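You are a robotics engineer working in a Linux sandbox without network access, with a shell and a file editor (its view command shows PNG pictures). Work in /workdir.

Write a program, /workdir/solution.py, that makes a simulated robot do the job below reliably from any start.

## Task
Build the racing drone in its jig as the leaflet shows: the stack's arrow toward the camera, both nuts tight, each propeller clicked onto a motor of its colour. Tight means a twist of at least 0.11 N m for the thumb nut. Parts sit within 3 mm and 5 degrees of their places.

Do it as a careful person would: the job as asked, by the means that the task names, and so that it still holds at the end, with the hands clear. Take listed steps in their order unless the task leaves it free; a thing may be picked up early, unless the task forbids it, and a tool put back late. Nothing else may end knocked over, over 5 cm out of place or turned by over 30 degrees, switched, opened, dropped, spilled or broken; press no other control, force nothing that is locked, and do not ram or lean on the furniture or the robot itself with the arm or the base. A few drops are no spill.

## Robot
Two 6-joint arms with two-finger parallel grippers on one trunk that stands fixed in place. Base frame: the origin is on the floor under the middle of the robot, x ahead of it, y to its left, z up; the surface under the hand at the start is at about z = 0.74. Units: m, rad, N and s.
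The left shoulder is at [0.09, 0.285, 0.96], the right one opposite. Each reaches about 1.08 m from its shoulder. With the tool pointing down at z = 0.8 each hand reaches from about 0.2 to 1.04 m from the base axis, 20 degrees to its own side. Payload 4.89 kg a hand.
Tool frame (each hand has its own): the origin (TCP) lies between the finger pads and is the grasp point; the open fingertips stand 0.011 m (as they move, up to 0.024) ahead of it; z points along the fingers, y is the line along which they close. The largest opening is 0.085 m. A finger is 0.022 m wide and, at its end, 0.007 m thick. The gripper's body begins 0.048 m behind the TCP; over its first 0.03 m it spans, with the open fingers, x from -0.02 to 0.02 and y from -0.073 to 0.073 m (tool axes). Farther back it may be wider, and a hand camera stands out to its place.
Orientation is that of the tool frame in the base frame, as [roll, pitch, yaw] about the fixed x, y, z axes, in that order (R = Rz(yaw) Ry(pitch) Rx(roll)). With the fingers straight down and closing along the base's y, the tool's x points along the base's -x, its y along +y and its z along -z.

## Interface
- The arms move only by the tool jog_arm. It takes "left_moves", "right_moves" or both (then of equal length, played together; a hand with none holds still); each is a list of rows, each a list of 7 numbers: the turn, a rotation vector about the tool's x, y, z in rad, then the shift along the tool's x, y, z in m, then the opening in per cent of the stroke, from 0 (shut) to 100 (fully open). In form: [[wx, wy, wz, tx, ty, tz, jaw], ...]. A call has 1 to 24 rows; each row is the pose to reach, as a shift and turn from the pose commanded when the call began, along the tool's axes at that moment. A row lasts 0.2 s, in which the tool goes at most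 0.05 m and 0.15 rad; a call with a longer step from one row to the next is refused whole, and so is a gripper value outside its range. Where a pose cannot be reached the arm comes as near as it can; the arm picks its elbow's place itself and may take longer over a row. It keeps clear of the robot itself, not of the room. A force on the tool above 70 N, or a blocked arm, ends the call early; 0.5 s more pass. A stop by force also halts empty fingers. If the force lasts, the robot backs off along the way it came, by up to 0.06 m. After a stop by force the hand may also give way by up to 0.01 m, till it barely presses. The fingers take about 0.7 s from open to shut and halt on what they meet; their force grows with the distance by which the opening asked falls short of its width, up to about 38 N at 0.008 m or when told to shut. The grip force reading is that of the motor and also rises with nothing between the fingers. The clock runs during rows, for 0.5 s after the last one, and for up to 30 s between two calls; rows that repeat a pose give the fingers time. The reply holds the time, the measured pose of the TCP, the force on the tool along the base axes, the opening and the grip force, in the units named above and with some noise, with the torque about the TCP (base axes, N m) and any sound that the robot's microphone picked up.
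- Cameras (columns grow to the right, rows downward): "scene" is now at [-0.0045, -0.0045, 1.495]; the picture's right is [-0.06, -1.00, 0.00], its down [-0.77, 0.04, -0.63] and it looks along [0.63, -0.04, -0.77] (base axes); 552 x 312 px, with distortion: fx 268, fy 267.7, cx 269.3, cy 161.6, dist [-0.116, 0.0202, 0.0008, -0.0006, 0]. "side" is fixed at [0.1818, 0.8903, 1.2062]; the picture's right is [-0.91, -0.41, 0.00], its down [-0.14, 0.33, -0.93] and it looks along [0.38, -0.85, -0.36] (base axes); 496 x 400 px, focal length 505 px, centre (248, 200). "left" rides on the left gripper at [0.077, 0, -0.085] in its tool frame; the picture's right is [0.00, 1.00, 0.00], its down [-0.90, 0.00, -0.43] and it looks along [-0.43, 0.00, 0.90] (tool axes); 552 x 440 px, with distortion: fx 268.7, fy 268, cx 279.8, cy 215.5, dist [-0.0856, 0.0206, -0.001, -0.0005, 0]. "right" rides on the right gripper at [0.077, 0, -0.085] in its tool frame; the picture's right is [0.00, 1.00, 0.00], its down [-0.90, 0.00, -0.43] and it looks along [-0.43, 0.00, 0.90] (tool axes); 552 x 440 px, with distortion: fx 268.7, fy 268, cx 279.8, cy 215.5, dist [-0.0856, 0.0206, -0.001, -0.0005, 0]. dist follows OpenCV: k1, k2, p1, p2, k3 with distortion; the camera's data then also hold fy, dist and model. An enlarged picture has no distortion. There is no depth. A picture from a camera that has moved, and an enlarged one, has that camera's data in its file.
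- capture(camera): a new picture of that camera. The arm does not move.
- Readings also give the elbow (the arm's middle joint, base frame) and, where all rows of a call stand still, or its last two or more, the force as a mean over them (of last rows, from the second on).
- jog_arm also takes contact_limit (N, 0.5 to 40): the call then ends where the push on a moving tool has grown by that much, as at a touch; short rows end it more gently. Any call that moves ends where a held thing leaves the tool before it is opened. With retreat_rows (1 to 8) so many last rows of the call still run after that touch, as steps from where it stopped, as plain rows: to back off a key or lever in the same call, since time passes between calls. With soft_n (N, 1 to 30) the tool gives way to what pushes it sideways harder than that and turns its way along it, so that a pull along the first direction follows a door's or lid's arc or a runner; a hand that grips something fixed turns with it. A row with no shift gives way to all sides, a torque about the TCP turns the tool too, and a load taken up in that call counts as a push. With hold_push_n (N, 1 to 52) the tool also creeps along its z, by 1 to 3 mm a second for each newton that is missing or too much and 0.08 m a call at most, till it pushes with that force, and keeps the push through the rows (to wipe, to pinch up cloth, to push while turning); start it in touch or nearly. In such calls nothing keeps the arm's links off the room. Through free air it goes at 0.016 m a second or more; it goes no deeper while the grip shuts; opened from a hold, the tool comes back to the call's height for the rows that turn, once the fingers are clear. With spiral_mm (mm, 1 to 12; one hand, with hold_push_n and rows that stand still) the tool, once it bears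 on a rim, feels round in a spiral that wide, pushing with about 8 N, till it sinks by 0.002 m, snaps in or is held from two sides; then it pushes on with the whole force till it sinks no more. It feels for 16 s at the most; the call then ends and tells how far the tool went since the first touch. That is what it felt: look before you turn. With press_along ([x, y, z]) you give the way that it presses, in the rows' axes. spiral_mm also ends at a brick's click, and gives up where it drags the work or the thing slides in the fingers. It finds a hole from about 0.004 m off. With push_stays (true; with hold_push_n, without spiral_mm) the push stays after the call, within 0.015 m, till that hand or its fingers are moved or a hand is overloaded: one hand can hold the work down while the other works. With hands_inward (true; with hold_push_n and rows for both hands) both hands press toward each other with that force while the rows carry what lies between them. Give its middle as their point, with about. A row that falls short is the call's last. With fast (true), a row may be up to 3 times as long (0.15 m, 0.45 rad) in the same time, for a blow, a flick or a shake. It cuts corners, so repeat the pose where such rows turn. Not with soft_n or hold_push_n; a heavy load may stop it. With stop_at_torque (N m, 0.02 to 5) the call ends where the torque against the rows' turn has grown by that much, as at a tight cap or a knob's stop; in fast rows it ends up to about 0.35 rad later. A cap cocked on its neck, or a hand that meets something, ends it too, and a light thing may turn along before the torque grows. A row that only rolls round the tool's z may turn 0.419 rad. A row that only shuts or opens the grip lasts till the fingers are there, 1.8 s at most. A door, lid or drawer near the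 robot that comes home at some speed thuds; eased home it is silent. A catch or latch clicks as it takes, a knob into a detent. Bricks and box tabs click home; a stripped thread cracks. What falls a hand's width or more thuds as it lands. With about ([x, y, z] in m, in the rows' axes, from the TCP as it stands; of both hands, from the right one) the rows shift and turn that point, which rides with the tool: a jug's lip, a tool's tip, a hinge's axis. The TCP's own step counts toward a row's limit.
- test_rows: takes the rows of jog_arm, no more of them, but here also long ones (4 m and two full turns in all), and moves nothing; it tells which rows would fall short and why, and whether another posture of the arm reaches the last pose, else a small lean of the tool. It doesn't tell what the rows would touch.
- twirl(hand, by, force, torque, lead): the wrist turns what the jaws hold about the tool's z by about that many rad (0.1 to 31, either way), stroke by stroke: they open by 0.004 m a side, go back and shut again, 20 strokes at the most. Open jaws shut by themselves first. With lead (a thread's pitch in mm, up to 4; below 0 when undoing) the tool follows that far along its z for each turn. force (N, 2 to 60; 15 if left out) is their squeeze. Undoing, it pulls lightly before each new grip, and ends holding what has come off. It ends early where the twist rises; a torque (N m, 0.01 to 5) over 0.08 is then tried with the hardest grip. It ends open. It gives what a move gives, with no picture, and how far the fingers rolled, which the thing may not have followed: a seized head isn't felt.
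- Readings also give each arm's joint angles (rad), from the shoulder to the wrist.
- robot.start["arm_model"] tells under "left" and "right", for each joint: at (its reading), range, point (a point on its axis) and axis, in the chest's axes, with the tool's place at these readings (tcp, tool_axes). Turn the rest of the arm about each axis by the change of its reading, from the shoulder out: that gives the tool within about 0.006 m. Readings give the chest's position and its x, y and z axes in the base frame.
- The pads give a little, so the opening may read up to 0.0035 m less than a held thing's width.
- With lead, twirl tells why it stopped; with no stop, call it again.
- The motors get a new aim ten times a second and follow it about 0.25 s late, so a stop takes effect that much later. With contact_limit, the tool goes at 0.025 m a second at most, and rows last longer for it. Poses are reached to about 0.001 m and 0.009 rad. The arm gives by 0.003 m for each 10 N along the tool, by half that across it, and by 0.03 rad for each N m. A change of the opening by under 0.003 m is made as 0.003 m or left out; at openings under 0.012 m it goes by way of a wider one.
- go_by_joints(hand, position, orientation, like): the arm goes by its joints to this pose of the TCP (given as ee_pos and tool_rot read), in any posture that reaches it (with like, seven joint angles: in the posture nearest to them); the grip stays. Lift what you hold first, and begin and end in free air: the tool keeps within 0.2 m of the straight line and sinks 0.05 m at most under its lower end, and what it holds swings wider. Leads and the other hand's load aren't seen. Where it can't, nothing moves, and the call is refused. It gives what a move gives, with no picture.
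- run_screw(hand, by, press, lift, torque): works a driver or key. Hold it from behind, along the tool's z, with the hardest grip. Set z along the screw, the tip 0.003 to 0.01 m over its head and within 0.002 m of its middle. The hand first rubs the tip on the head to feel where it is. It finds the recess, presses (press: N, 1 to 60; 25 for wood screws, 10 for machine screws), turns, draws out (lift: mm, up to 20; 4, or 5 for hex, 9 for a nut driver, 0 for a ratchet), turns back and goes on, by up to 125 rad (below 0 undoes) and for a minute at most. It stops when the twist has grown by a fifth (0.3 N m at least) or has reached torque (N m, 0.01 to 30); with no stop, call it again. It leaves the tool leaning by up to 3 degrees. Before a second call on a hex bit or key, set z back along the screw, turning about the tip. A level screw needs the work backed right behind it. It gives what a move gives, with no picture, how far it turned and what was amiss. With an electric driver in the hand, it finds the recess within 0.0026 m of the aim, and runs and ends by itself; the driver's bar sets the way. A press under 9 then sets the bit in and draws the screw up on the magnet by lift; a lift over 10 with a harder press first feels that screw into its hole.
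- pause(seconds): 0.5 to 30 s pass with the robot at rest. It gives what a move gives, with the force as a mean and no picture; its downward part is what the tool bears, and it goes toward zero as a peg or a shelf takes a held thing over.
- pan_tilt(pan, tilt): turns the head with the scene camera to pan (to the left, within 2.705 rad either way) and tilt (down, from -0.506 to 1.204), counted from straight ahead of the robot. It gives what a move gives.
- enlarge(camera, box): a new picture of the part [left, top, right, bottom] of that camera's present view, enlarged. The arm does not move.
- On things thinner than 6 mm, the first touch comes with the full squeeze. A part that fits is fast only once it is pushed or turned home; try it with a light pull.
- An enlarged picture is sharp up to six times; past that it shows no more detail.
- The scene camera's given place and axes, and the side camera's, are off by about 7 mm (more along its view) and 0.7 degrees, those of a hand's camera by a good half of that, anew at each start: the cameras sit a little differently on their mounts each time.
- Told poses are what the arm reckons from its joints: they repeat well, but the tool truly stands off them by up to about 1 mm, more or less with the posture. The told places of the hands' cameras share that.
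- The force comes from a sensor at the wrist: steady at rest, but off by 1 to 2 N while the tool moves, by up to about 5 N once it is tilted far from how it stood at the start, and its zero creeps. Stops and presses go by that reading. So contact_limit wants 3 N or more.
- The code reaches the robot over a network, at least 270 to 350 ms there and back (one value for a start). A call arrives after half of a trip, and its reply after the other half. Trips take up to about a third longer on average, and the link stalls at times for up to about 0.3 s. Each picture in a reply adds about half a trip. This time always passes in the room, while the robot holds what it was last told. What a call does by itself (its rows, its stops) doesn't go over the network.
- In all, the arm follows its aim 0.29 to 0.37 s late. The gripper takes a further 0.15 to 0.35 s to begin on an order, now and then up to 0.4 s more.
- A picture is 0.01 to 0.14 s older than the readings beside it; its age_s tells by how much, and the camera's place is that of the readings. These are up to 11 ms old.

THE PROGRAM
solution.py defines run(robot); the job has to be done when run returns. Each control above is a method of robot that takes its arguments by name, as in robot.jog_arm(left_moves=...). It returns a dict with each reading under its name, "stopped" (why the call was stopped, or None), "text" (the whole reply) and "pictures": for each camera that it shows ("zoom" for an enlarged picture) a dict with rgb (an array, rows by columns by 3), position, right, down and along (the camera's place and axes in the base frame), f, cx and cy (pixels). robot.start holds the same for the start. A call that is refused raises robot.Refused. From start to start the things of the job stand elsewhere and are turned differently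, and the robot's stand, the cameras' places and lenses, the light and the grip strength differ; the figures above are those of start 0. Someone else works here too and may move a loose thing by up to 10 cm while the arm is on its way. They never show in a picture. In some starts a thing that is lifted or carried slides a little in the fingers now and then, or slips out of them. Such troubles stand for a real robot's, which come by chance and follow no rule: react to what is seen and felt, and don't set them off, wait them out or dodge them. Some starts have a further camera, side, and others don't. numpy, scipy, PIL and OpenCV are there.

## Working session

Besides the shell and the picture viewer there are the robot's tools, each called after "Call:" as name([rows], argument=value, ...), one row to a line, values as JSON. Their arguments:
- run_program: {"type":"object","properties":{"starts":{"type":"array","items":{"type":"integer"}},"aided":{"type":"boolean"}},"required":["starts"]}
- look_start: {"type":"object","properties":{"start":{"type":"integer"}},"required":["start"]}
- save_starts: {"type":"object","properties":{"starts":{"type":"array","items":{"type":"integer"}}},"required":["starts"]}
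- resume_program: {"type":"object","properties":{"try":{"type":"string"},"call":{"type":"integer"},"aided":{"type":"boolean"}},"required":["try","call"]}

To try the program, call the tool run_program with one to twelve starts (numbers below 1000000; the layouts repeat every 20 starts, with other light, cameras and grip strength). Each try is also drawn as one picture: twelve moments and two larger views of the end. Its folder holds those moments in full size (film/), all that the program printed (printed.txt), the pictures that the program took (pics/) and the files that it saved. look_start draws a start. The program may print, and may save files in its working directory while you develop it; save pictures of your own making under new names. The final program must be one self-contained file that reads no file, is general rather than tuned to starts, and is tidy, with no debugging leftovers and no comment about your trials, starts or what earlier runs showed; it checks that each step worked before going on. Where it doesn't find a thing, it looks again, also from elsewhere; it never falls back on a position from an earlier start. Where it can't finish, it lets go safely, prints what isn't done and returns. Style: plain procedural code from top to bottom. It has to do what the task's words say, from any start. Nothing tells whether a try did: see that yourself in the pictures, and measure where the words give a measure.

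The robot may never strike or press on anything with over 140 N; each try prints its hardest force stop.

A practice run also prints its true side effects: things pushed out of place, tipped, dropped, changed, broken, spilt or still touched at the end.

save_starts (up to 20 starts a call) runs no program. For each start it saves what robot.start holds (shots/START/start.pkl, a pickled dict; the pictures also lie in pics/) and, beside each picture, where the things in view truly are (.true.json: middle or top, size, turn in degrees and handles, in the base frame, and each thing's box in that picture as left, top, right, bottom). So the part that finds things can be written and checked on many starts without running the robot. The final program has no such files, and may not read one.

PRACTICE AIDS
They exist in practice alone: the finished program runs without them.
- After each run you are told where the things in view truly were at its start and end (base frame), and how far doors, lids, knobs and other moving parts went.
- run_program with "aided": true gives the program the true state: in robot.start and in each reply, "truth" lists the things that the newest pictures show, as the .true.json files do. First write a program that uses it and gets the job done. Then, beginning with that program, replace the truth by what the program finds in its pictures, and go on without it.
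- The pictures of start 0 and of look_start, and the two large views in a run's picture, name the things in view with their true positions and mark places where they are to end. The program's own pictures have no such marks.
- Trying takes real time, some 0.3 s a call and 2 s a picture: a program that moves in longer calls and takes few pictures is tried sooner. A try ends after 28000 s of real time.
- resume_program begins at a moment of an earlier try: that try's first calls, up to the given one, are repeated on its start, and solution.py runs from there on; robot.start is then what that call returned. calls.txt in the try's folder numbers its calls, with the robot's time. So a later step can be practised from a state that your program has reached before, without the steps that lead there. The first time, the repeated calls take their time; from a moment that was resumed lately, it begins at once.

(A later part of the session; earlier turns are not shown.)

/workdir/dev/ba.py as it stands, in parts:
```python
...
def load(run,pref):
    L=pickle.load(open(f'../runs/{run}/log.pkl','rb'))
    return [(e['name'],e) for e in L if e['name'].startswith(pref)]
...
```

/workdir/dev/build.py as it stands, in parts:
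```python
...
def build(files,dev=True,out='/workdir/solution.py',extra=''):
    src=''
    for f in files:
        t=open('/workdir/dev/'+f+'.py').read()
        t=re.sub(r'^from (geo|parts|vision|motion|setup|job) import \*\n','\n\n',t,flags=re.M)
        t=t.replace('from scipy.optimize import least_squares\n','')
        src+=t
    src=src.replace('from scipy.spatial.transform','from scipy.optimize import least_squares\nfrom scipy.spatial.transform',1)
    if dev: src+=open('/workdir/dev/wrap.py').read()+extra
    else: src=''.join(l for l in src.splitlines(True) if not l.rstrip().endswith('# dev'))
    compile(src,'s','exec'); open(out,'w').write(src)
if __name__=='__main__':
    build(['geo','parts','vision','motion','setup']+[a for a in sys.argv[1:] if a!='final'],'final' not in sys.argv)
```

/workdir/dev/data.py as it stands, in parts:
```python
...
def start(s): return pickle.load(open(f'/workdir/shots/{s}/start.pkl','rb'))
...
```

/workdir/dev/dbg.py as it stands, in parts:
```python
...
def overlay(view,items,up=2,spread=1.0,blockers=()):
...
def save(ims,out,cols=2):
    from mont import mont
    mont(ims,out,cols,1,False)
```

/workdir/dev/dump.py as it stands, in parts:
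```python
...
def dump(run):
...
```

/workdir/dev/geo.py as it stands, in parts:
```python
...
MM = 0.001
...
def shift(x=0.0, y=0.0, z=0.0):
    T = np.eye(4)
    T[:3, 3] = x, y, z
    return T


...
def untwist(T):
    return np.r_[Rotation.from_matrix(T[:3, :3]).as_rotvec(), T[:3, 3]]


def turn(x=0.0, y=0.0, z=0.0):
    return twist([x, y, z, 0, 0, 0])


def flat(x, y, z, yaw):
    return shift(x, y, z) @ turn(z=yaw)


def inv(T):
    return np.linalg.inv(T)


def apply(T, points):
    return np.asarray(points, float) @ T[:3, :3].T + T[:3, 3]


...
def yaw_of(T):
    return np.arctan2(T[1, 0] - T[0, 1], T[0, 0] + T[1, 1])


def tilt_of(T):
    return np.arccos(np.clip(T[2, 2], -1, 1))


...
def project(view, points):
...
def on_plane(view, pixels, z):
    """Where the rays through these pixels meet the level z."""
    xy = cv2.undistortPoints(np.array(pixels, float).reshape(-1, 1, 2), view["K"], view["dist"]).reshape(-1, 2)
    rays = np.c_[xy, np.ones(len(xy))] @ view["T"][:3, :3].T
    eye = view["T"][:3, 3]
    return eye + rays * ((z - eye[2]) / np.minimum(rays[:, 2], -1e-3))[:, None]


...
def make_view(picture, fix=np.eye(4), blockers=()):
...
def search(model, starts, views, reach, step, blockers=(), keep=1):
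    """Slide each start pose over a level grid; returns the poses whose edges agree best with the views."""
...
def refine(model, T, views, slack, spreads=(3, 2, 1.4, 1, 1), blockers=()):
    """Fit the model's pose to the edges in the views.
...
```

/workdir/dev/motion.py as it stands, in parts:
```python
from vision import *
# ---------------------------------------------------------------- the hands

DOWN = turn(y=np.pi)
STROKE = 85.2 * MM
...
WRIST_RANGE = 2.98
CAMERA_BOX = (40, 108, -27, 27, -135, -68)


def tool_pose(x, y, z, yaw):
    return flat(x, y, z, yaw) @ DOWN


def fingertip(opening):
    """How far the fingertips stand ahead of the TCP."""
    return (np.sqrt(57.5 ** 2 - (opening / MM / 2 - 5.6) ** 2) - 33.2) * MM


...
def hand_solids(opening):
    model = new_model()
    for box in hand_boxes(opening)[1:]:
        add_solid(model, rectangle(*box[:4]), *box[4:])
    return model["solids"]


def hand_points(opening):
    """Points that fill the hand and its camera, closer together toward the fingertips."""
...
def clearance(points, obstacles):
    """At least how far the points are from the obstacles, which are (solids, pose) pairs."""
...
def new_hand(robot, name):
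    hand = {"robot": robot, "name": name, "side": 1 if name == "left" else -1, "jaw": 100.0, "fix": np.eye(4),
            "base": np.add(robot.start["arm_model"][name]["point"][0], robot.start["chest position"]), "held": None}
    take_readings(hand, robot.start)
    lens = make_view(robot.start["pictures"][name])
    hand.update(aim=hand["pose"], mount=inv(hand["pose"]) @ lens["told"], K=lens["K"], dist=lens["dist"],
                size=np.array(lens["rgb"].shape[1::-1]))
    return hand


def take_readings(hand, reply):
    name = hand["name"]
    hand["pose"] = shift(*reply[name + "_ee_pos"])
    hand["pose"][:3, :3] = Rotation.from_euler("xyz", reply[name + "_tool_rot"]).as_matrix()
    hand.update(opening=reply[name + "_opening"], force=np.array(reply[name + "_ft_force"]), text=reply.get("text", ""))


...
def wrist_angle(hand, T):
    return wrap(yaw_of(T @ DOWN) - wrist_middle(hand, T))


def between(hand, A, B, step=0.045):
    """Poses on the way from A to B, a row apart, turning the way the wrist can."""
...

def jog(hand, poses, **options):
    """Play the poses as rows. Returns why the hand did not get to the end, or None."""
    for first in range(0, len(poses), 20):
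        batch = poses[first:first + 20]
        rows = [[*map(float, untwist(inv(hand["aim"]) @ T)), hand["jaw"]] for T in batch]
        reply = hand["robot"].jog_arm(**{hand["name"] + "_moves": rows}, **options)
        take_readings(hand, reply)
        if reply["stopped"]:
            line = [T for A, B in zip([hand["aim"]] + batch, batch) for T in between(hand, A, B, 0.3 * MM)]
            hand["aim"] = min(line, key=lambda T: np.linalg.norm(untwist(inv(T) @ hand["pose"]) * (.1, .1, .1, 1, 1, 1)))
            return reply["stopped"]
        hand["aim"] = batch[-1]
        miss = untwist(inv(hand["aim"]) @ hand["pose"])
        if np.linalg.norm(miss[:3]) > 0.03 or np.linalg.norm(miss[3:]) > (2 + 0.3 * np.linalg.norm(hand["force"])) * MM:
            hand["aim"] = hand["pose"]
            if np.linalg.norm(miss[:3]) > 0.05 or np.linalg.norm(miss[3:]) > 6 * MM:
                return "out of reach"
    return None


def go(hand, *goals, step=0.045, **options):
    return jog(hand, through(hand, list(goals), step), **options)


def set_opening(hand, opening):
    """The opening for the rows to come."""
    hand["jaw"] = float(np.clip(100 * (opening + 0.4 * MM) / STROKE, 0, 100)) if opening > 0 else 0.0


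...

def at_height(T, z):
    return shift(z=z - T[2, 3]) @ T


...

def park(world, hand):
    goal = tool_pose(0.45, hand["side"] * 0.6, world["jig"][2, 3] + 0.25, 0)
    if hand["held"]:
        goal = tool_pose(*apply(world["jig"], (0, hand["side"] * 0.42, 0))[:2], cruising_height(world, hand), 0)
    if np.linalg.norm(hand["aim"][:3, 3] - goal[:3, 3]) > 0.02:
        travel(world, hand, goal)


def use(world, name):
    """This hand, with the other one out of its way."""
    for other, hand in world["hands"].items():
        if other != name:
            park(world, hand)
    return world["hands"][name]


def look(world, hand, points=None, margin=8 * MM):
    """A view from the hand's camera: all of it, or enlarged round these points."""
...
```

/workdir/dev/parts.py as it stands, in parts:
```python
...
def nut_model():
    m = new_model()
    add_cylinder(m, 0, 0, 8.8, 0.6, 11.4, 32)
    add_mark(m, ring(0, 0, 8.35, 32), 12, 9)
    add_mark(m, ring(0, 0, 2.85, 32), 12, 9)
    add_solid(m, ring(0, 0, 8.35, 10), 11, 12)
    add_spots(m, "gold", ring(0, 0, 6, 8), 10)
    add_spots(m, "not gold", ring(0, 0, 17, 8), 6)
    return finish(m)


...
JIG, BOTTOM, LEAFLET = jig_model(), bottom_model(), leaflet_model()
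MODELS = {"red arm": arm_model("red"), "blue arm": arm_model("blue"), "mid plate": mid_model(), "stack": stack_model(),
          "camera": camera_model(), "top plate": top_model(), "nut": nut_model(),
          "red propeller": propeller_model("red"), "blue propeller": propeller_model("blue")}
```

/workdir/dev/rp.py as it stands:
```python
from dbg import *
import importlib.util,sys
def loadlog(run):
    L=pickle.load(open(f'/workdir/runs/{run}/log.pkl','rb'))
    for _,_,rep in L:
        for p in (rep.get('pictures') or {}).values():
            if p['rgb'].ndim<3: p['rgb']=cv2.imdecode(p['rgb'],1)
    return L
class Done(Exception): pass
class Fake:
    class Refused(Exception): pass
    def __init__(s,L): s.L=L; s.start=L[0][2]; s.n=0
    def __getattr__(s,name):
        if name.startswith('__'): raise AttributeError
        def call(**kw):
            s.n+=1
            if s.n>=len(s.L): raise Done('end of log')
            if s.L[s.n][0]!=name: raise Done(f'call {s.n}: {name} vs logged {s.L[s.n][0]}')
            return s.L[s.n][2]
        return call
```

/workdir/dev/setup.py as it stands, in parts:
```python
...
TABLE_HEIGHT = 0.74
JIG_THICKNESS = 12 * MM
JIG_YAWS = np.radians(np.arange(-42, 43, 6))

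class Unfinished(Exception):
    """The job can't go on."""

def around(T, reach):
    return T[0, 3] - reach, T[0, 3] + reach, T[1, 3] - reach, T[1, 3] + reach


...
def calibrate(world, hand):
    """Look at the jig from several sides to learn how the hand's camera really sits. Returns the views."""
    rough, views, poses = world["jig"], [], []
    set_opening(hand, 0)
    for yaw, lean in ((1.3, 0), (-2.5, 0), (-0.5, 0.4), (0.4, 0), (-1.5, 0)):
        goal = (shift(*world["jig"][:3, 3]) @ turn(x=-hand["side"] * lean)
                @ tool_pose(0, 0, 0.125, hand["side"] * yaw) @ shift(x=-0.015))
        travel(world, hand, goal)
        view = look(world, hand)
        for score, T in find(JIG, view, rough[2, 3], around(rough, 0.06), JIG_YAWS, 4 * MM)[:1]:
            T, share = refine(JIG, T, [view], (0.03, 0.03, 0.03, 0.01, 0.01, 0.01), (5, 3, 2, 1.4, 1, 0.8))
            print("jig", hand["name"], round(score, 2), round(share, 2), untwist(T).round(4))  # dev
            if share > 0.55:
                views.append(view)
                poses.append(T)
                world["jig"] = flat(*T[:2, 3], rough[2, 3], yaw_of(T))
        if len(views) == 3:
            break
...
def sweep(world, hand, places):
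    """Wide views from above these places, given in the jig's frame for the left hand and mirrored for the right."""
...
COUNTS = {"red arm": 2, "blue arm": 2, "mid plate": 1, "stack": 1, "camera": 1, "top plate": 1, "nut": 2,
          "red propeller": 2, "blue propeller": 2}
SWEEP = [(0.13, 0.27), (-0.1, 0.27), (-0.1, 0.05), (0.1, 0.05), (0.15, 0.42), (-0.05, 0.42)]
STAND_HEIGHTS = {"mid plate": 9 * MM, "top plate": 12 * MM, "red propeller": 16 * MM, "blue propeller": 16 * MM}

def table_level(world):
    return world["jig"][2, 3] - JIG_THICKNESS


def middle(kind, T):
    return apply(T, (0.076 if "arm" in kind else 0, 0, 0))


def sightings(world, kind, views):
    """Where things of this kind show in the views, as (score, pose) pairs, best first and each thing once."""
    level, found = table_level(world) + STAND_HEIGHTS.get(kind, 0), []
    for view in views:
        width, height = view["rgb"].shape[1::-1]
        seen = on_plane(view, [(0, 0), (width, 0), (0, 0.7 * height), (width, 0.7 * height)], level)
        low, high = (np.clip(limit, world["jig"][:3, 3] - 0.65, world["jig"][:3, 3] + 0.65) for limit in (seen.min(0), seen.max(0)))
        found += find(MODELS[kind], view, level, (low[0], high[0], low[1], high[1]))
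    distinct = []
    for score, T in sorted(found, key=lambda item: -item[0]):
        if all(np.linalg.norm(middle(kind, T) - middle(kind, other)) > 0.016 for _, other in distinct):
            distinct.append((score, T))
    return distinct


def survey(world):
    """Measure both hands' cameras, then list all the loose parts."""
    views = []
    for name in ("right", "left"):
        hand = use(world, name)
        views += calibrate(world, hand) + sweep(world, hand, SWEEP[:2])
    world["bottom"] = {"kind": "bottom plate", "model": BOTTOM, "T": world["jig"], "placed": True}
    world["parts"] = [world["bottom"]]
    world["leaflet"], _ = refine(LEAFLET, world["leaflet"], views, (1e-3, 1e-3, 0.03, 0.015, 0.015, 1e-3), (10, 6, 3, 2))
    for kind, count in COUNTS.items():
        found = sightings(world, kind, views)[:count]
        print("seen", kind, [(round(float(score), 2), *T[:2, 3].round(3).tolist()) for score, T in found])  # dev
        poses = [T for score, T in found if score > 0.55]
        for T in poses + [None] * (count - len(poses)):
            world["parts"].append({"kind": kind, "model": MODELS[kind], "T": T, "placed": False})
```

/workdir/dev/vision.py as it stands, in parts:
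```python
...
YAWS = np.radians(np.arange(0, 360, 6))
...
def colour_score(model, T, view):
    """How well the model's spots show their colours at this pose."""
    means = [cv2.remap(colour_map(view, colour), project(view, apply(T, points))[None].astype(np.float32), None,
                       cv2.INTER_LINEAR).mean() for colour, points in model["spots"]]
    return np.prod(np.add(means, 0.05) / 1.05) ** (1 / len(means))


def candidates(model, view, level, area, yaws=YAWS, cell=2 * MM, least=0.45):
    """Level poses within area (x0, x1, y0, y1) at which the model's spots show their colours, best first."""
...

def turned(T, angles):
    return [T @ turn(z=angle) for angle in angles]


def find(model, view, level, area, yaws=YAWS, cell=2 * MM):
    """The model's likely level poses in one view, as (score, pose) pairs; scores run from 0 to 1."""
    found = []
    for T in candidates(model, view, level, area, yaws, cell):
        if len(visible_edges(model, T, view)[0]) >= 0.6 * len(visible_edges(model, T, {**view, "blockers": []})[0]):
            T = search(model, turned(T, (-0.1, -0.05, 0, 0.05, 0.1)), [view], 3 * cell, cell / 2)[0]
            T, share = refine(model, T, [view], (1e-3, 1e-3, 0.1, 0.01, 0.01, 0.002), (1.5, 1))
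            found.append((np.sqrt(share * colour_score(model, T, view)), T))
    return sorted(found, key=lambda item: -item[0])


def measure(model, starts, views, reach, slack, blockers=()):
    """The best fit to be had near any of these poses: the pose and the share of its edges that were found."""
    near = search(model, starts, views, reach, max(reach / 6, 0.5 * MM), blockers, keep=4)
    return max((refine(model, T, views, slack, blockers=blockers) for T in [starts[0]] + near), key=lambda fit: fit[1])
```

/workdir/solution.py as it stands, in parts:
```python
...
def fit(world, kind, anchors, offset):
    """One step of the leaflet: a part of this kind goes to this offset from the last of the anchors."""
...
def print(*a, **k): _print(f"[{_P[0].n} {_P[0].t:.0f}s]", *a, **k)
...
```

View /tmp/m1.png

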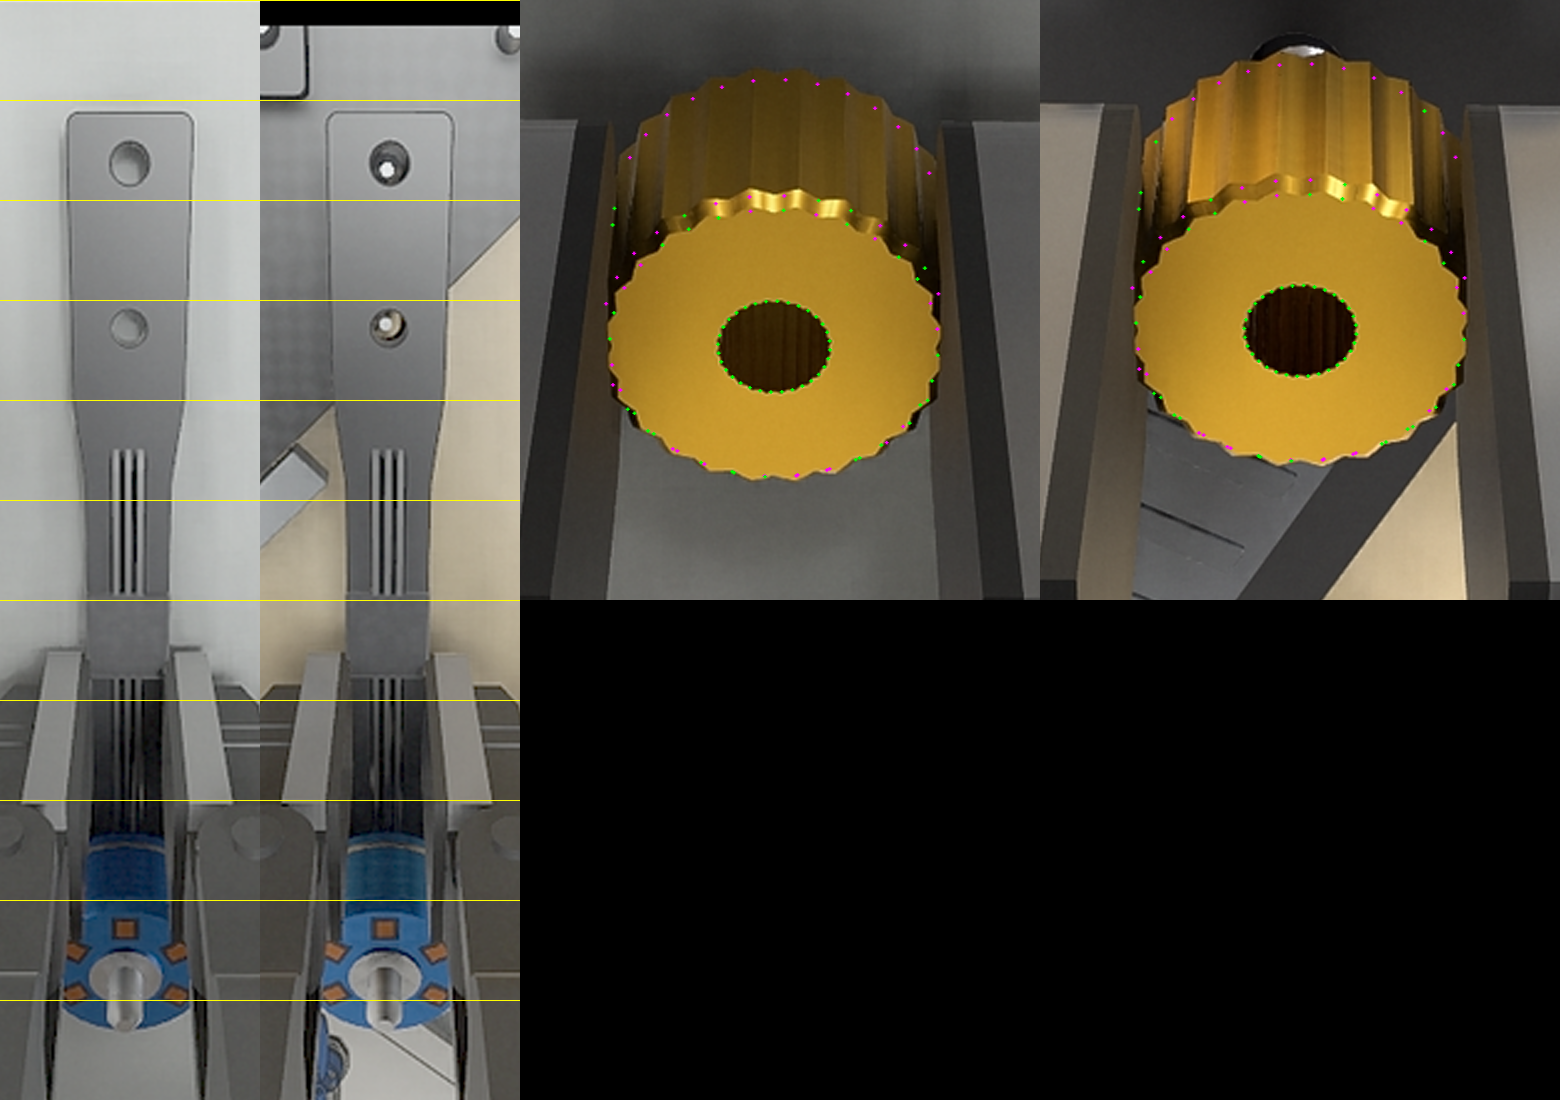

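```bash
cd /workdir/dev && sed -i 's/add_cylinder(m, 0, 0, 8.8, 0.6, 11.4, 32)/add_cylinder(m, 0, 0, 8.85, 0, 11.4, 32)/; s/add_mark(m, ring(0, 0, 8.35, 32), 12, 9)/add_mark(m, ring(0, 0, 8.45, 32), 12, 9)/' parts.py && cat >> parts.py <<'E'

# How each sort of part is handled, in mm and degrees of its own frame.
#   core: the middle of its most telling piece       lies: the turns about x and y at which it can lie fallen over
#   width: between the fingers                       tip: the fingertips' height on it
#   spots: where along x it can be taken             turns: the hand's yaws on it
#   pinches: grips for standing it up, as (place, turn of the closing line from y, width, depth)
#   copies: how many yaws of it fit its seat         holes: what has to line up
#   entry: how far over its seat it meets its pins   rest: how far over its seat it stops until it is fastened
#   sight: where in the tool's frame its seat shows past it          crown: where a fingertip can press it
HANDLING = {
    "arm": dict(core=(128, 0, 16), lies=((90, 0), (-90, 0), (140, 0), (-140, 0)), width=12, tip=1, spots=(85, 91, 96),
                turns=(0, 180), pinches=(((128, 0, 19), (0, 0, 90), 28, 5), ((95, 0, 3), (90, 0, 0), 6, 1)),
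                copies=1, holes=((16, 0), (35, 0)), entry=12.1, rest=0, sight=(55, 28), crown=(60, 0, 6)),
    "mid plate": dict(core=(0, 0, 2), lies=(), width=58, tip=-3.5, spots=(0, -5, 5), turns=(0, 180), pinches=(),
                      copies=1, holes=((-40, 0), (40, 0)), entry=40.1, rest=0, sight=(60, 58), crown=(0, 0, 2.8)),
    "stack": dict(core=(0, 0, 8), lies=(), width=39, tip=1.5, spots=(0, -4, 4), turns=(0, 180), pinches=(),
                  copies=1, holes=((-15, -15), (15, 15)), entry=16.1, rest=0, sight=(55, 10), crown=(0, 0, 11)),
    "camera": dict(core=(0, 0, 11), lies=((90, 0), (-90, 0), (0, 90), (0, -90), (180, 0)), width=22, tip=13,
                   spots=(-3,), turns=(0, 180), pinches=(((0, 0, 11), (0, 0, 0), 22, 2), ((-4.5, 0, 12), (0, 0, 90), 27, 2)),
                   copies=1, holes=((-9, -11), (9, 11)), entry=11, rest=0, sight=(50, 10), crown=(-4, 0, 22)),
    "top plate": dict(core=(0, 0, 2), lies=(), width=44, tip=-3, spots=(0, -10, 10), turns=(0, 180), pinches=(),
                      copies=2, holes=((-40, 0), (40, 0)), entry=11.2, rest=0, sight=(60, 50), crown=(0, 0, 4.4)),
    "nut": dict(core=(0, 0, 6), lies=((90, 0),), width=17.6, tip=5, spots=(0,), turns=range(0, 360, 30),
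                pinches=(((0, 0, 6), (0, 0, 90), 17.6, 0),), copies=12, holes=((0, 0),), entry=8.8, rest=7.5,
                sight=(35, 10), crown=(0, 0, 12)),
    "propeller": dict(core=(0, 0, 5), lies=(), width=15, tip=1.5, spots=(0,), turns=(0, 180), pinches=(),
                      copies=2, holes=((0, 0),), entry=8, rest=4, sight=(35, 28), crown=(0, 0, 10)),
}


def new_part(kind, T):
    """T is None while the part's place is not known at all, and sure is False while it is only a guess."""
    sort = kind.removeprefix("red ").removeprefix("blue ")
    return {"kind": kind, "sort": sort, "model": MODELS[kind], **HANDLING[sort], "T": T, "sure": True, "placed": False}


def core_of(part, T):
    return apply(T, np.multiply(part["core"], MM))


def holes_of(part, T):
    return apply(T, [(x * MM, y * MM, 0) for x, y in part["holes"]])


def outline(part, T):
    return apply(T, part["model"]["edges"][::3, :3])


def alike(part, T):
    """The poses in which the part looks and fits the same as at T."""
    return turned(T, np.arange(part["copies"]) * 2 * np.pi / part["copies"])


def lies_of(part):
    return [turn(*np.radians(lie)) for lie in ((0, 0), *part["lies"])]
E
python3 - <<'E'
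s=open('vision.py').read()
s=s.replace('''def turned(T, angles):
    return [T @ turn(z=angle) for angle in angles]


''','')
s=s.replace("(1e-3, 1e-3, 0.1, 0.01, 0.01, 0.002), (1.5, 1))","(1e-3, 1e-3, 0.1, 0.01, 0.01, 0.002), (1.5, 1))")
open('vision.py','w').write(s)
s=open('geo.py').read()
s=s.replace('''def inv(T):''','''def turned(T, angles):
    return [T @ turn(z=angle) for angle in angles]


def at_height(T, z):
    return shift(z=z - T[2, 3]) @ T


def inv(T):''')
open('geo.py','w').write(s)

s=open('motion.py').read()
a=s.index("def jog("); b=s.index("def go(")
s=s[:a]+'''def jog(hand, poses, **options):
    """Play the poses as rows. Returns why the hand did not get to the end, or None."""
    for first in range(0, len(poses), 24):
        batch = poses[first:first + 24]
        rows = [[*map(float, untwist(inv(hand["aim"]) @ T)), hand["jaw"]] for T in batch]
        reply = hand["robot"].jog_arm(**{hand["name"] + "_moves": rows}, **options)
        take_readings(hand, reply)
        if "spiral_mm" in options or "left the tool" in (reply["stopped"] or ""):
            hand["aim"] = hand["pose"]
            return reply["stopped"]
        if "hold_push_n" in options:
            batch = [at_height(T, hand["pose"][2, 3]) for T in batch]
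        if reply["stopped"]:
            line = [T for A, B in zip([hand["aim"]] + batch, batch) for T in between(hand, A, B, 0.3 * MM)]
            hand["aim"] = min(line, key=lambda T: np.linalg.norm(untwist(inv(T) @ hand["pose"]) * (.1, .1, .1, 1, 1, 1)))
            return reply["stopped"]
        hand["aim"] = batch[-1]
        miss = untwist(inv(hand["aim"]) @ hand["pose"])
        turned_by, off_by = np.linalg.norm(miss[:3]), np.linalg.norm(miss[3:])
        if turned_by > 0.03 or off_by > (2 + 0.3 * np.linalg.norm(hand["force"])) * MM:
            print("RESYNC", (miss * 1000).round(1), hand["force"])  # dev
            hand["aim"] = hand["pose"]
            if turned_by > 0.05 or off_by > 6 * MM:
                return "out of reach"
    return None


'''+s[b:]
a=s.index("def at_height("); b=s.index("def park(")
s=s[:a]+'''def table_level(world):
    return world["jig"][2, 3] - JIG_THICKNESS


def lying_parts(world):
    held = [hand["held"] for hand in world["hands"].values()]
    return [part for part in world["parts"] if part["T"] is not None and not any(part is other for other in held)]


def obstacles(world, but=None):
    """Everything on the bench as (solids, pose) pairs, the jig and the leaflet first."""
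    return [(JIG["solids"], world["jig"]), (LEAFLET["solids"], world["leaflet"])] + [
        (part["model"]["solids"], part["T"]) for part in lying_parts(world) if part is not but]


def leaflet_room(world, points):
    return clearance(points, [(LEAFLET["solids"], world["leaflet"])])


def moving_points(hand):
    """Points of the hand and of what it holds, in the tool's frame."""
    points = hand_points(max(hand["opening"], hand["jaw"] / 100 * STROKE))[::5]
    return np.vstack([points, outline(hand["held"], hand["in hand"])]) if hand["held"] else points


def cruising_height(world, hand):
    """The TCP's height at which the fingers and what they hold pass over everything on the bench."""
    return world["jig"][2, 3] + 0.06 + max(fingertip(0), moving_points(hand)[:, 2].max())


def passing_heights(world, hand, poses):
    """The heights at which the hand can pass these poses: with a load, no higher than the things near it demand."""
    if not hand["held"]:
        return np.full(len(poses), cruising_height(world, hand))
    tops = np.vstack([outline(part, part["T"]) for part in lying_parts(world)])
    heights = []
    for T in poses:
        body = apply(at_height(T, 0), moving_points(hand))
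        needed = np.where(cdist(body[:, :2], tops[:, :2]) < 0.028, tops[:, 2] + 0.012, table_level(world) + 0.03)
        heights.append((np.maximum(needed.max(1), table_level(world) + 0.03) - body[:, 2]).max())
    return np.array(heights)


def route(world, hand, goal, back):
    """Poses up to a safe height, across (by way of a line this much nearer to the robot) and down to the goal."""
    step = 0.025 if hand["held"] else 0.04
    ends = [at_height(T, 0) for T in (hand["aim"], goal)]
    line = max(T[0, 3] for T in ends) - back
    stops = [ends[0], *(shift(x=min(0, line - T[0, 3])) @ T for T in ends), ends[1]]
    level = stops[:1] + [T for A, B in zip(stops, stops[1:]) if not np.allclose(A, B) for T in between(hand, A, B, step)]
    heights = passing_heights(world, hand, level)
    heights[0] = max(heights[0], hand["aim"][2, 3])
    heights[-1] = max(heights[-1], goal[2, 3])
    rows = np.arange(len(level))
    across = [at_height(T, (heights - 0.025 * np.abs(rows - k)).max()) for k, T in enumerate(level)]
    up = between(hand, hand["aim"], across[0], step) if across[0][2, 3] > hand["aim"][2, 3] + 0.1 * MM else []
    down = between(hand, across[-1], goal, step) if across[-1][2, 3] > goal[2, 3] + 0.1 * MM else []
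    return up + across[1:] + down or [goal]


def travel(world, hand, goal):
    """Go to the goal over the things on the bench, drawing back from the leaflet where need be."""
    routes = []
    for back in (0, 0.05, 0.1, 0.16, 0.24):
        poses = route(world, hand, goal, back)
        room = leaflet_room(world, np.vstack([apply(T, moving_points(hand)) for T in poses]))
        routes.append((min(room, 0.015) - 0.01 * back, poses))
        if room > 0.015:
            break
    return jog(hand, max(routes, key=lambda item: item[0])[1])


def rise(world, hand):
    """Draw the hand back along its fingers, then lift it to where it can travel."""
    clear = hand["aim"] @ shift(z=-0.015)
    height = max(clear[2, 3], passing_heights(world, hand, [clear])[0])
    return jog(hand, between(hand, hand["aim"], clear, 0.008) + between(hand, clear, at_height(clear, height), 0.025))


'''+s[b:]
a=s.index("def park("); b=s.index("def use(")
s=s[:a]+'''def park(world, hand):
    goal = tool_pose(0.45, hand["side"] * 0.6, world["jig"][2, 3] + 0.25, 0)
    if hand["held"]:
        goal = tool_pose(*apply(world["jig"], (0, hand["side"] * 0.42, 0)), 0)
        goal = at_height(goal, passing_heights(world, hand, [goal])[0])
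    if np.linalg.norm(hand["aim"][:3, 3] - goal[:3, 3]) > 0.02:
        travel(world, hand, goal)


'''+s[b:]
s=s.replace('''    hand.update(opening=reply[name + "_opening"], force=np.array(reply[name + "_ft_force"]), text=reply.get("text", ""))
''','''    hand["opening"], hand["force"] = reply[name + "_opening"], np.array(reply[name + "_ft_force"])
    hand["clicked"] |= "click" in reply.get("text", "")
    hand["slipped"] |= "left the tool" in (reply.get("stopped") or "")
''')
s=s.replace('''"fix": np.eye(4),
            "base": np.add(robot.start["arm_model"][name]["point"][0], robot.start["chest position"]), "held": None}''','''"fix": np.eye(4),
            "base": np.add(robot.start["arm_model"][name]["point"][0], robot.start["chest position"]),
            "held": None, "clicked": False, "slipped": False}''')
s=s.replace("CAMERA_BOX = (40, 108, -27, 27, -135, -68)\n","CAMERA_BOX = (40, 108, -27, 27, -135, -68)\nJIG_THICKNESS = 12 * MM\n")
s=s.replace("from vision import *\n","from vision import *\nfrom scipy.spatial.distance import cdist\n")
open('motion.py','w').write(s)

s=open('setup.py').read()
s=s.replace("JIG_THICKNESS = 12 * MM\n","")
a=s.index("def table_level("); b=s.index("def sightings(")
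s=s[:a]+'''def seen_area(world, view, level):
    """The part of the bench that a wide view shows at this level."""
    width, height = view["rgb"].shape[1::-1]
    seen = on_plane(view, [(0, 0), (width, 0), (0, 0.7 * height), (width, 0.7 * height)], level)
    low, high = np.clip([seen.min(0), seen.max(0)], world["jig"][:3, 3] - 0.65, world["jig"][:3, 3] + 0.65)
    return low[0], high[0], low[1], high[1]


def distinct(part, poses, apart):
    """The poses without those that have their core near that of an earlier one."""
    kept = []
    for T in poses:
        if all(np.linalg.norm(core_of(part, T) - core_of(part, other)) > apart for other in kept):
            kept.append(T)
    return kept


def survey(world):
    """Measure both hands' cameras, then list all the loose parts."""
    views = []
    for name in ("right", "left"):
        hand = use(world, name)
        views += calibrate(world, hand) + sweep(world, hand, SWEEP[:2])
    world["leaflet"], _ = refine(LEAFLET, world["leaflet"], views, (1e-3, 1e-3, 0.03, 0.015, 0.015, 1e-3), (10, 6, 3, 2))
    world["parts"].append({"kind": "bottom plate", "sort": "base", "model": BOTTOM, "T": world["jig"], "placed": True})
    for kind, count in COUNTS.items():
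        level = table_level(world) + STAND_HEIGHTS.get(kind, 0)
        found = [item for view in views for item in find(MODELS[kind], view, level, seen_area(world, view, level))]
        poses = [at_height(T, level) for score, T in sorted(found, key=lambda item: -item[0]) if score > 0.55]
        poses = distinct(new_part(kind, None), poses, 0.016)[:count]
        print("seen", kind, [T[:2, 3].round(3).tolist() for T in poses], sorted(round(float(s), 2) for s, _ in found)[-5:])  # dev
        world["parts"] += [new_part(kind, T) for T in poses + [None] * (count - len(poses))]
        if kind in STAND_HEIGHTS:
            world["stands"] += [apply(T, MODELS[kind]["edges"][::3, :3]) for T in poses]
'''
s=s.replace("def around(T, reach):\n    return T[0, 3] - reach, T[0, 3] + reach, T[1, 3] - reach, T[1, 3] + reach","def around(point, reach):\n    return point[0] - reach, point[0] + reach, point[1] - reach, point[1] + reach").replace("around(rough, 0.06)","around(rough[:3, 3], 0.06)")
open('setup.py','w').write(s)
s=open('build.py').read()
s=s.replace("setup|job","setup|seek|pick|job").replace("t=t.replace('from scipy.optimize import least_squares\\n','')","t=t.replace('from scipy.optimize import least_squares\\n','').replace('from scipy.spatial.distance import cdist\\n','')")
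s=s.replace("import least_squares\\nfrom scipy.spatial.transform',1)","import least_squares\\nfrom scipy.spatial.distance import cdist\\nfrom scipy.spatial.transform',1)")
s=s.replace("""['geo','parts','vision','motion','setup']+[a for a in sys.argv[1:] if a!='final'],'final' not in sys.argv)""","""['geo','parts','vision','motion','setup','seek','pick','job'],'final' not in sys.argv,extra=''.join(open('/workdir/dev/'+a).read() for a in sys.argv[1:] if a!='final'))""")
open('build.py','w').write(s)
E
cat > seek.py <<'E'
from setup import *
# ---------------------------------------------------------------- finding a loose part again

SURE_SCORE = 0.78


def watch_pose(world, hand, target, yaw, aside=0.0):
    """An upright tool pose, with this yaw if it can be had, from which the target shows in front of the fingers."""
    for change in (0, 0.4, -0.4, 0.9, -0.9, np.pi):
        for back in (0.03, 0.015, 0):
            T = tool_pose(*target[:2], cruising_height(world, hand), yaw + change) @ shift(-back, aside)
            if abs(wrist_angle(hand, T)) < WRIST_RANGE and leaflet_room(world, apply(T, hand_points(0.07))) > 0.01:
                return T
    return tool_pose(target[0] - 0.04, target[1] + aside, cruising_height(world, hand) + 0.03, 0)


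def look_twice(world, hand, target, yaw, points=None):
    """Two views of the target, from places a little to either side."""
    views = []
    for aside in (0.03, -0.03):
        travel(world, hand, watch_pose(world, hand, target, yaw, aside))
        views.append(look(world, hand, points, 15 * MM))
    return views


def solid_blockers(world, part):
    """What may hide a loose part: the jig and all that is built in it."""
    return obstacles(world)[:1] + [(other["model"]["solids"], other["T"]) for other in world["parts"]
                                   if other["placed"] and other is not part]


def track(world, part, view):
    """Update the pose of a part that still lies as it did; returns whether it does."""
    T, share = measure(part["model"], turned(part["T"], (0, -0.04, 0.04)), [view], 5 * MM,
                       (2e-3, 2e-3, 0.05, 0.005, 0.005, 0.1 * MM), solid_blockers(world, part))
    score = np.sqrt(share * colour_score(part["model"], T, view))
    print("track", part["kind"], round(score, 2), round(share, 2), untwist(T).round(4))  # dev
    if score > SURE_SCORE:
        part["T"] = T
    return score > SURE_SCORE


def hunches(world, part, views, area, rises):
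    """Rough poses at which the part's colours show in all the views, best first, without those of its twin."""
    twins = [core_of(other, other["T"]) for other in lying_parts(world)
             if other["kind"] == part["kind"] and other is not part and other["sure"]]
    found = []
    for height in rises:
        for T in candidates(part["model"], views[0], table_level(world) + height, area, least=0.3):
            pixel = project(views[0], core_of(part, T))
            scale = views[0]["K"][0, 0] / np.linalg.norm(core_of(part, T) - views[0]["T"][:3, 3])
            if all(np.linalg.norm(project(views[0], twin) - pixel) > 12 * MM * scale for twin in twins):
                found.append((np.mean([colour_score(part["model"], T, view) for view in views]), T))
    return distinct(part, [T for _, T in sorted(found, key=lambda item: -item[0])], 0.014)


def pose_score(part, T, share, views):
    """How sure a fit is. Of a part that has fallen over, only the main colour counts."""
    model = part["model"] if tilt_of(T) < 0.6 else {"spots": part["model"]["spots"][:1]}
    return np.sqrt(share * np.mean([colour_score(model, T, view) for view in views])) - 0.03 * (tilt_of(T) > 0.6)


def fit_freely(world, part, hunch, views):
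    """Try every way in which the part may lie near this rough pose; returns (score, pose) pairs."""
    model, blockers, fits = part["model"], solid_blockers(world, part), []
    to_core, eye = shift(*np.multiply(part["core"], -MM)), views[0]["T"][:3, 3]
    slack = (0.1, 0.1, 0.1, 0.005, 0.005, 0.005)
    yaws = YAWS[::2] if part["sort"] in ("camera", "nut", "stack") else np.arange(-0.4, 0.41, 0.05)
    for lie in lies_of(part):
        starts = [flat(*core_of(part, hunch), yaw_of(hunch) + yaw) @ lie @ to_core for yaw in yaws]
        for T in search(model, starts, views[:1], 8 * MM, 1.6 * MM, blockers, keep=2):
            centre = core_of(part, T)
            starts = [shift(*centre + (eye - centre) * rise / (eye - centre)[2]) @ turn(roll, pitch) @ shift(*-centre) @ T
                      for rise in np.arange(-9, 10, 3) * MM for roll in (0, -0.16, 0.16) for pitch in (0, -0.16, 0.16)]
            fits += [refine(model, S, views, slack, blockers=blockers)
                     for S in search(model, starts, views, 3 * MM, 1.5 * MM, blockers, keep=2)]
    best = [refine(model, T, views, slack, blockers=blockers) for T, _ in sorted(fits, key=lambda fit: -fit[1])[:3]]
    return [(pose_score(part, T, share, views), T) for T, share in best]


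def locate(world, part, views, target):
    """Update the part's pose from two views of the target's surroundings; returns whether it shows there."""
    fits = []
    for hunch in hunches(world, part, views, around(target, 0.09), np.arange(0, 0.06, 0.008))[:3]:
        fits += fit_freely(world, part, hunch, views)
        if max(score for score, _ in fits) > 0.86:
            break
    score, T = max(fits, key=lambda fit: fit[0], default=(0, None))
    print("locate", part["kind"], sorted(round(float(s), 2) for s, _ in fits)[-4:], T is None or untwist(T).round(4))  # dev
    if score < 0.7:
        return False
    if part["sort"] == "nut" and tilt_of(T) < 0.2 or tilt_of(T) < 0.03:
        T = flat(*T[:3, 3], yaw_of(T))
    if abs(T[2, 3] - table_level(world)) < 1.5 * MM and tilt_of(T) < 0.03:
        T = at_height(T, table_level(world))
    part["T"], part["sure"] = T, True
    return True


def middle_of(part):
    points = outline(part, part["T"])
    return (points.min(0) + points.max(0)) / 2


def seek(world, part, names):
    """Look for a part that is not where it was: first round that place, then over the whole bench."""
    places = [(name, place) for place in SWEEP for name in names]
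    if part["T"] is not None:
        x, y, _ = apply(inv(world["jig"]), middle_of(part))
        name = max(names, key=lambda name: world["hands"][name]["side"] * y)
        side = world["hands"][name]["side"]
        near = [(name, (min(x + dx, 0.15), side * y + dy)) for dx, dy in ((0, 0), (0.1, 0.06), (-0.07, -0.06))]
        places = near + sorted(places, key=lambda item: item[0] != name)
    tried = []
    for name, place in places:
        hand = use(world, name)
        view = sweep(world, hand, [place])[0]
        for T in hunches(world, part, [view], seen_area(world, view, table_level(world)), (0.003, 0.018))[:3]:
            target = middle_of({**part, "T": T})
            if colour_score(part["model"], T, view) > 0.5 and sum(np.linalg.norm(target - old) < 0.03 for old in tried) < 2:
                yaw = 1.5 * hand["side"] * any(np.linalg.norm(target - old) < 0.03 for old in tried)
                tried.append(target)
                if locate(world, part, look_twice(world, hand, target, yaw), target):
                    return
    raise Unfinished(f"the {part['kind']} was not found")
E
cat > /tmp/q.py <<'E'
import sys; sys.path.insert(0,'/workdir/dev')
from dump import *
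from seek import *
import io,contextlib,time
def oldworld(run):
    src=open(f'/workdir/runs/{run}/solution.py').read().split('# ---- development wrapper')[0]
    G={}; exec(compile(src,'sol','exec'),G); robot=Fake(loadlog(run)); W=[]; V={}
    b=G['build']; G['build']=lambda w:(W.append(w),b(w))
    l=G['look']
    def lk(w,h,*a,**k):
        v=l(w,h,*a,**k); pic=list(robot.L[robot.n][2]['pictures'].values())[0]
        v2=make_view(pic,h['fix']); v2['tool']=v['tool']; v2['blockers']=[(hand_solids(h['opening']),v['tool']),v['blockers'][1]]; V[robot.n]=v2; return v
    G['look']=lk
    with contextlib.redirect_stdout(io.StringIO()):
        try: G['run'](robot)
        except Done: pass
    w=W[0]
    parts=[{**(new_part(p['kind'],p['T']) if p['kind'] in MODELS else {'kind':'bottom plate','sort':'base','model':BOTTOM,'T':p['T']}),'placed':p['placed']} for p in w['parts']]
    return dict(jig=w['jig'],leaflet=w['leaflet'],parts=parts,hands={},stands=[]),V
for run in ('008_start6','008_start5'):
    pickle.dump(oldworld(run),open(f'/tmp/{run}.world','wb'))
E
time python3 /tmp/q.py
```

```text
real	1m54.132s
user	1m47.728s
sys	0m1.832s
```

```bash
cd /workdir/dev && cat > t8.py <<'E'
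from dump import *
from seek import *
import time
ims=[]
def test(run,kind,pairs,target,pick=0):
    w,V=pickle.load(open(f'/tmp/{run}.world','rb'))
    for p in w['parts']:
        if p['kind'] in MODELS: p['model']=MODELS[p['kind']]
    ps=[p for p in w['parts'] if p['kind']==kind]
    part=min(ps,key=lambda p:np.linalg.norm(p['T'][:2,3]-target[:2])); part['placed']=False
    for a,b in pairs:
        t=time.time(); ok=locate(w,part,[V[a],V[b]],np.array(target)); print(ok,round(time.time()-t,1),round(tilt_of(part['T']),2))
        im=overlay(V[a],[(part['model'],part['T'])],2); c=project(V[a],middle_of(part)).astype(int)*2+250
        ims.append(np.pad(im,((250,250),(250,250),(0,0)))[c[1]-220:c[1]+220,c[0]-220:c[0]+220].copy())
    for n in list(V)[-3:]:
        print(n,[(round(float(colour_score(part['model'],T,V[n])),2),middle_of({**part,'T':T})[:2].round(2).tolist()) for T in hunches(w,part,[V[n]],seen_area(w,V[n],0.74),(0.003,0.018))[:3]])
test('008_start6','blue arm',[(36,38),(38,42)],(0.40,0.035,0.75))
test('008_start5','nut',[(333,339),(336,341)],(0.44,-0.086,0.79))
test('008_start5','red arm',[(109,137),(130,137)],(0.42,-0.03,0.76))
save(ims,'/tmp/m1.png',3)
E
python3 t8.py
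```

```text
locate blue arm [0.54, 0.6, 0.84, 0.85] [ 1.1769 -1.2496 -1.1622  0.399   0.1114  0.7476]
True 20.7 1.59
locate blue arm [0.6, 0.62, 0.76, 0.76] [ 1.1906 -1.2684 -1.1434  0.3994  0.1117  0.7445]
True 21.0 1.61
63 [(0.7, [0.51, -0.3]), (0.69, [0.51, -0.28]), (0.66, [0.54, -0.33])]
65 [(0.36, [0.85, -0.63]), (0.36, [0.78, -0.2]), (0.36, [0.59, -0.16])]
67 [(0.66, [0.55, -0.33]), (0.63, [0.55, -0.32]), (0.61, [0.44, -0.33])]
locate nut [0.59, 0.88, 0.89, 0.89] [-0.2607 -0.1475  1.2425  0.4401 -0.0869  0.7938]
True 5.6 0.28
locate nut [0.0, 0.0, 0.0, 0.8] [ 1.4634 -0.6553 -0.6592  0.4417 -0.0835  0.7841]
True 6.3 1.56
360 [(0.68, [0.45, -0.09]), (0.61, [0.44, -0.09]), (0.47, [0.43, -0.09])]
362 []
364 [(1.0, [0.46, -0.09]), (1.0, [0.45, -0.09]), (0.35, [0.44, -0.09])]
locate red arm [0.56, 0.7, 0.71, 0.71] [-0.1986  0.0928  2.382   0.4787 -0.0868  0.7597]
True 34.4 0.17
locate red arm [0.56, 0.78, 0.79, 0.8] [-0.0048  0.0054  2.3764  0.478  -0.0863  0.7554]
True 32.9 0.0
360 [(0.95, [0.54, -0.15]), (0.91, [0.53, -0.14]), (0.71, [0.43, -0.35])]
362 [(0.86, [0.53, -0.14]), (0.86, [0.53, -0.15]), (0.66, [0.54, -0.16])]
364 [(0.85, [0.54, -0.15]), (0.72, [0.39, -0.38]), (0.72, [0.42, -0.37])]
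```

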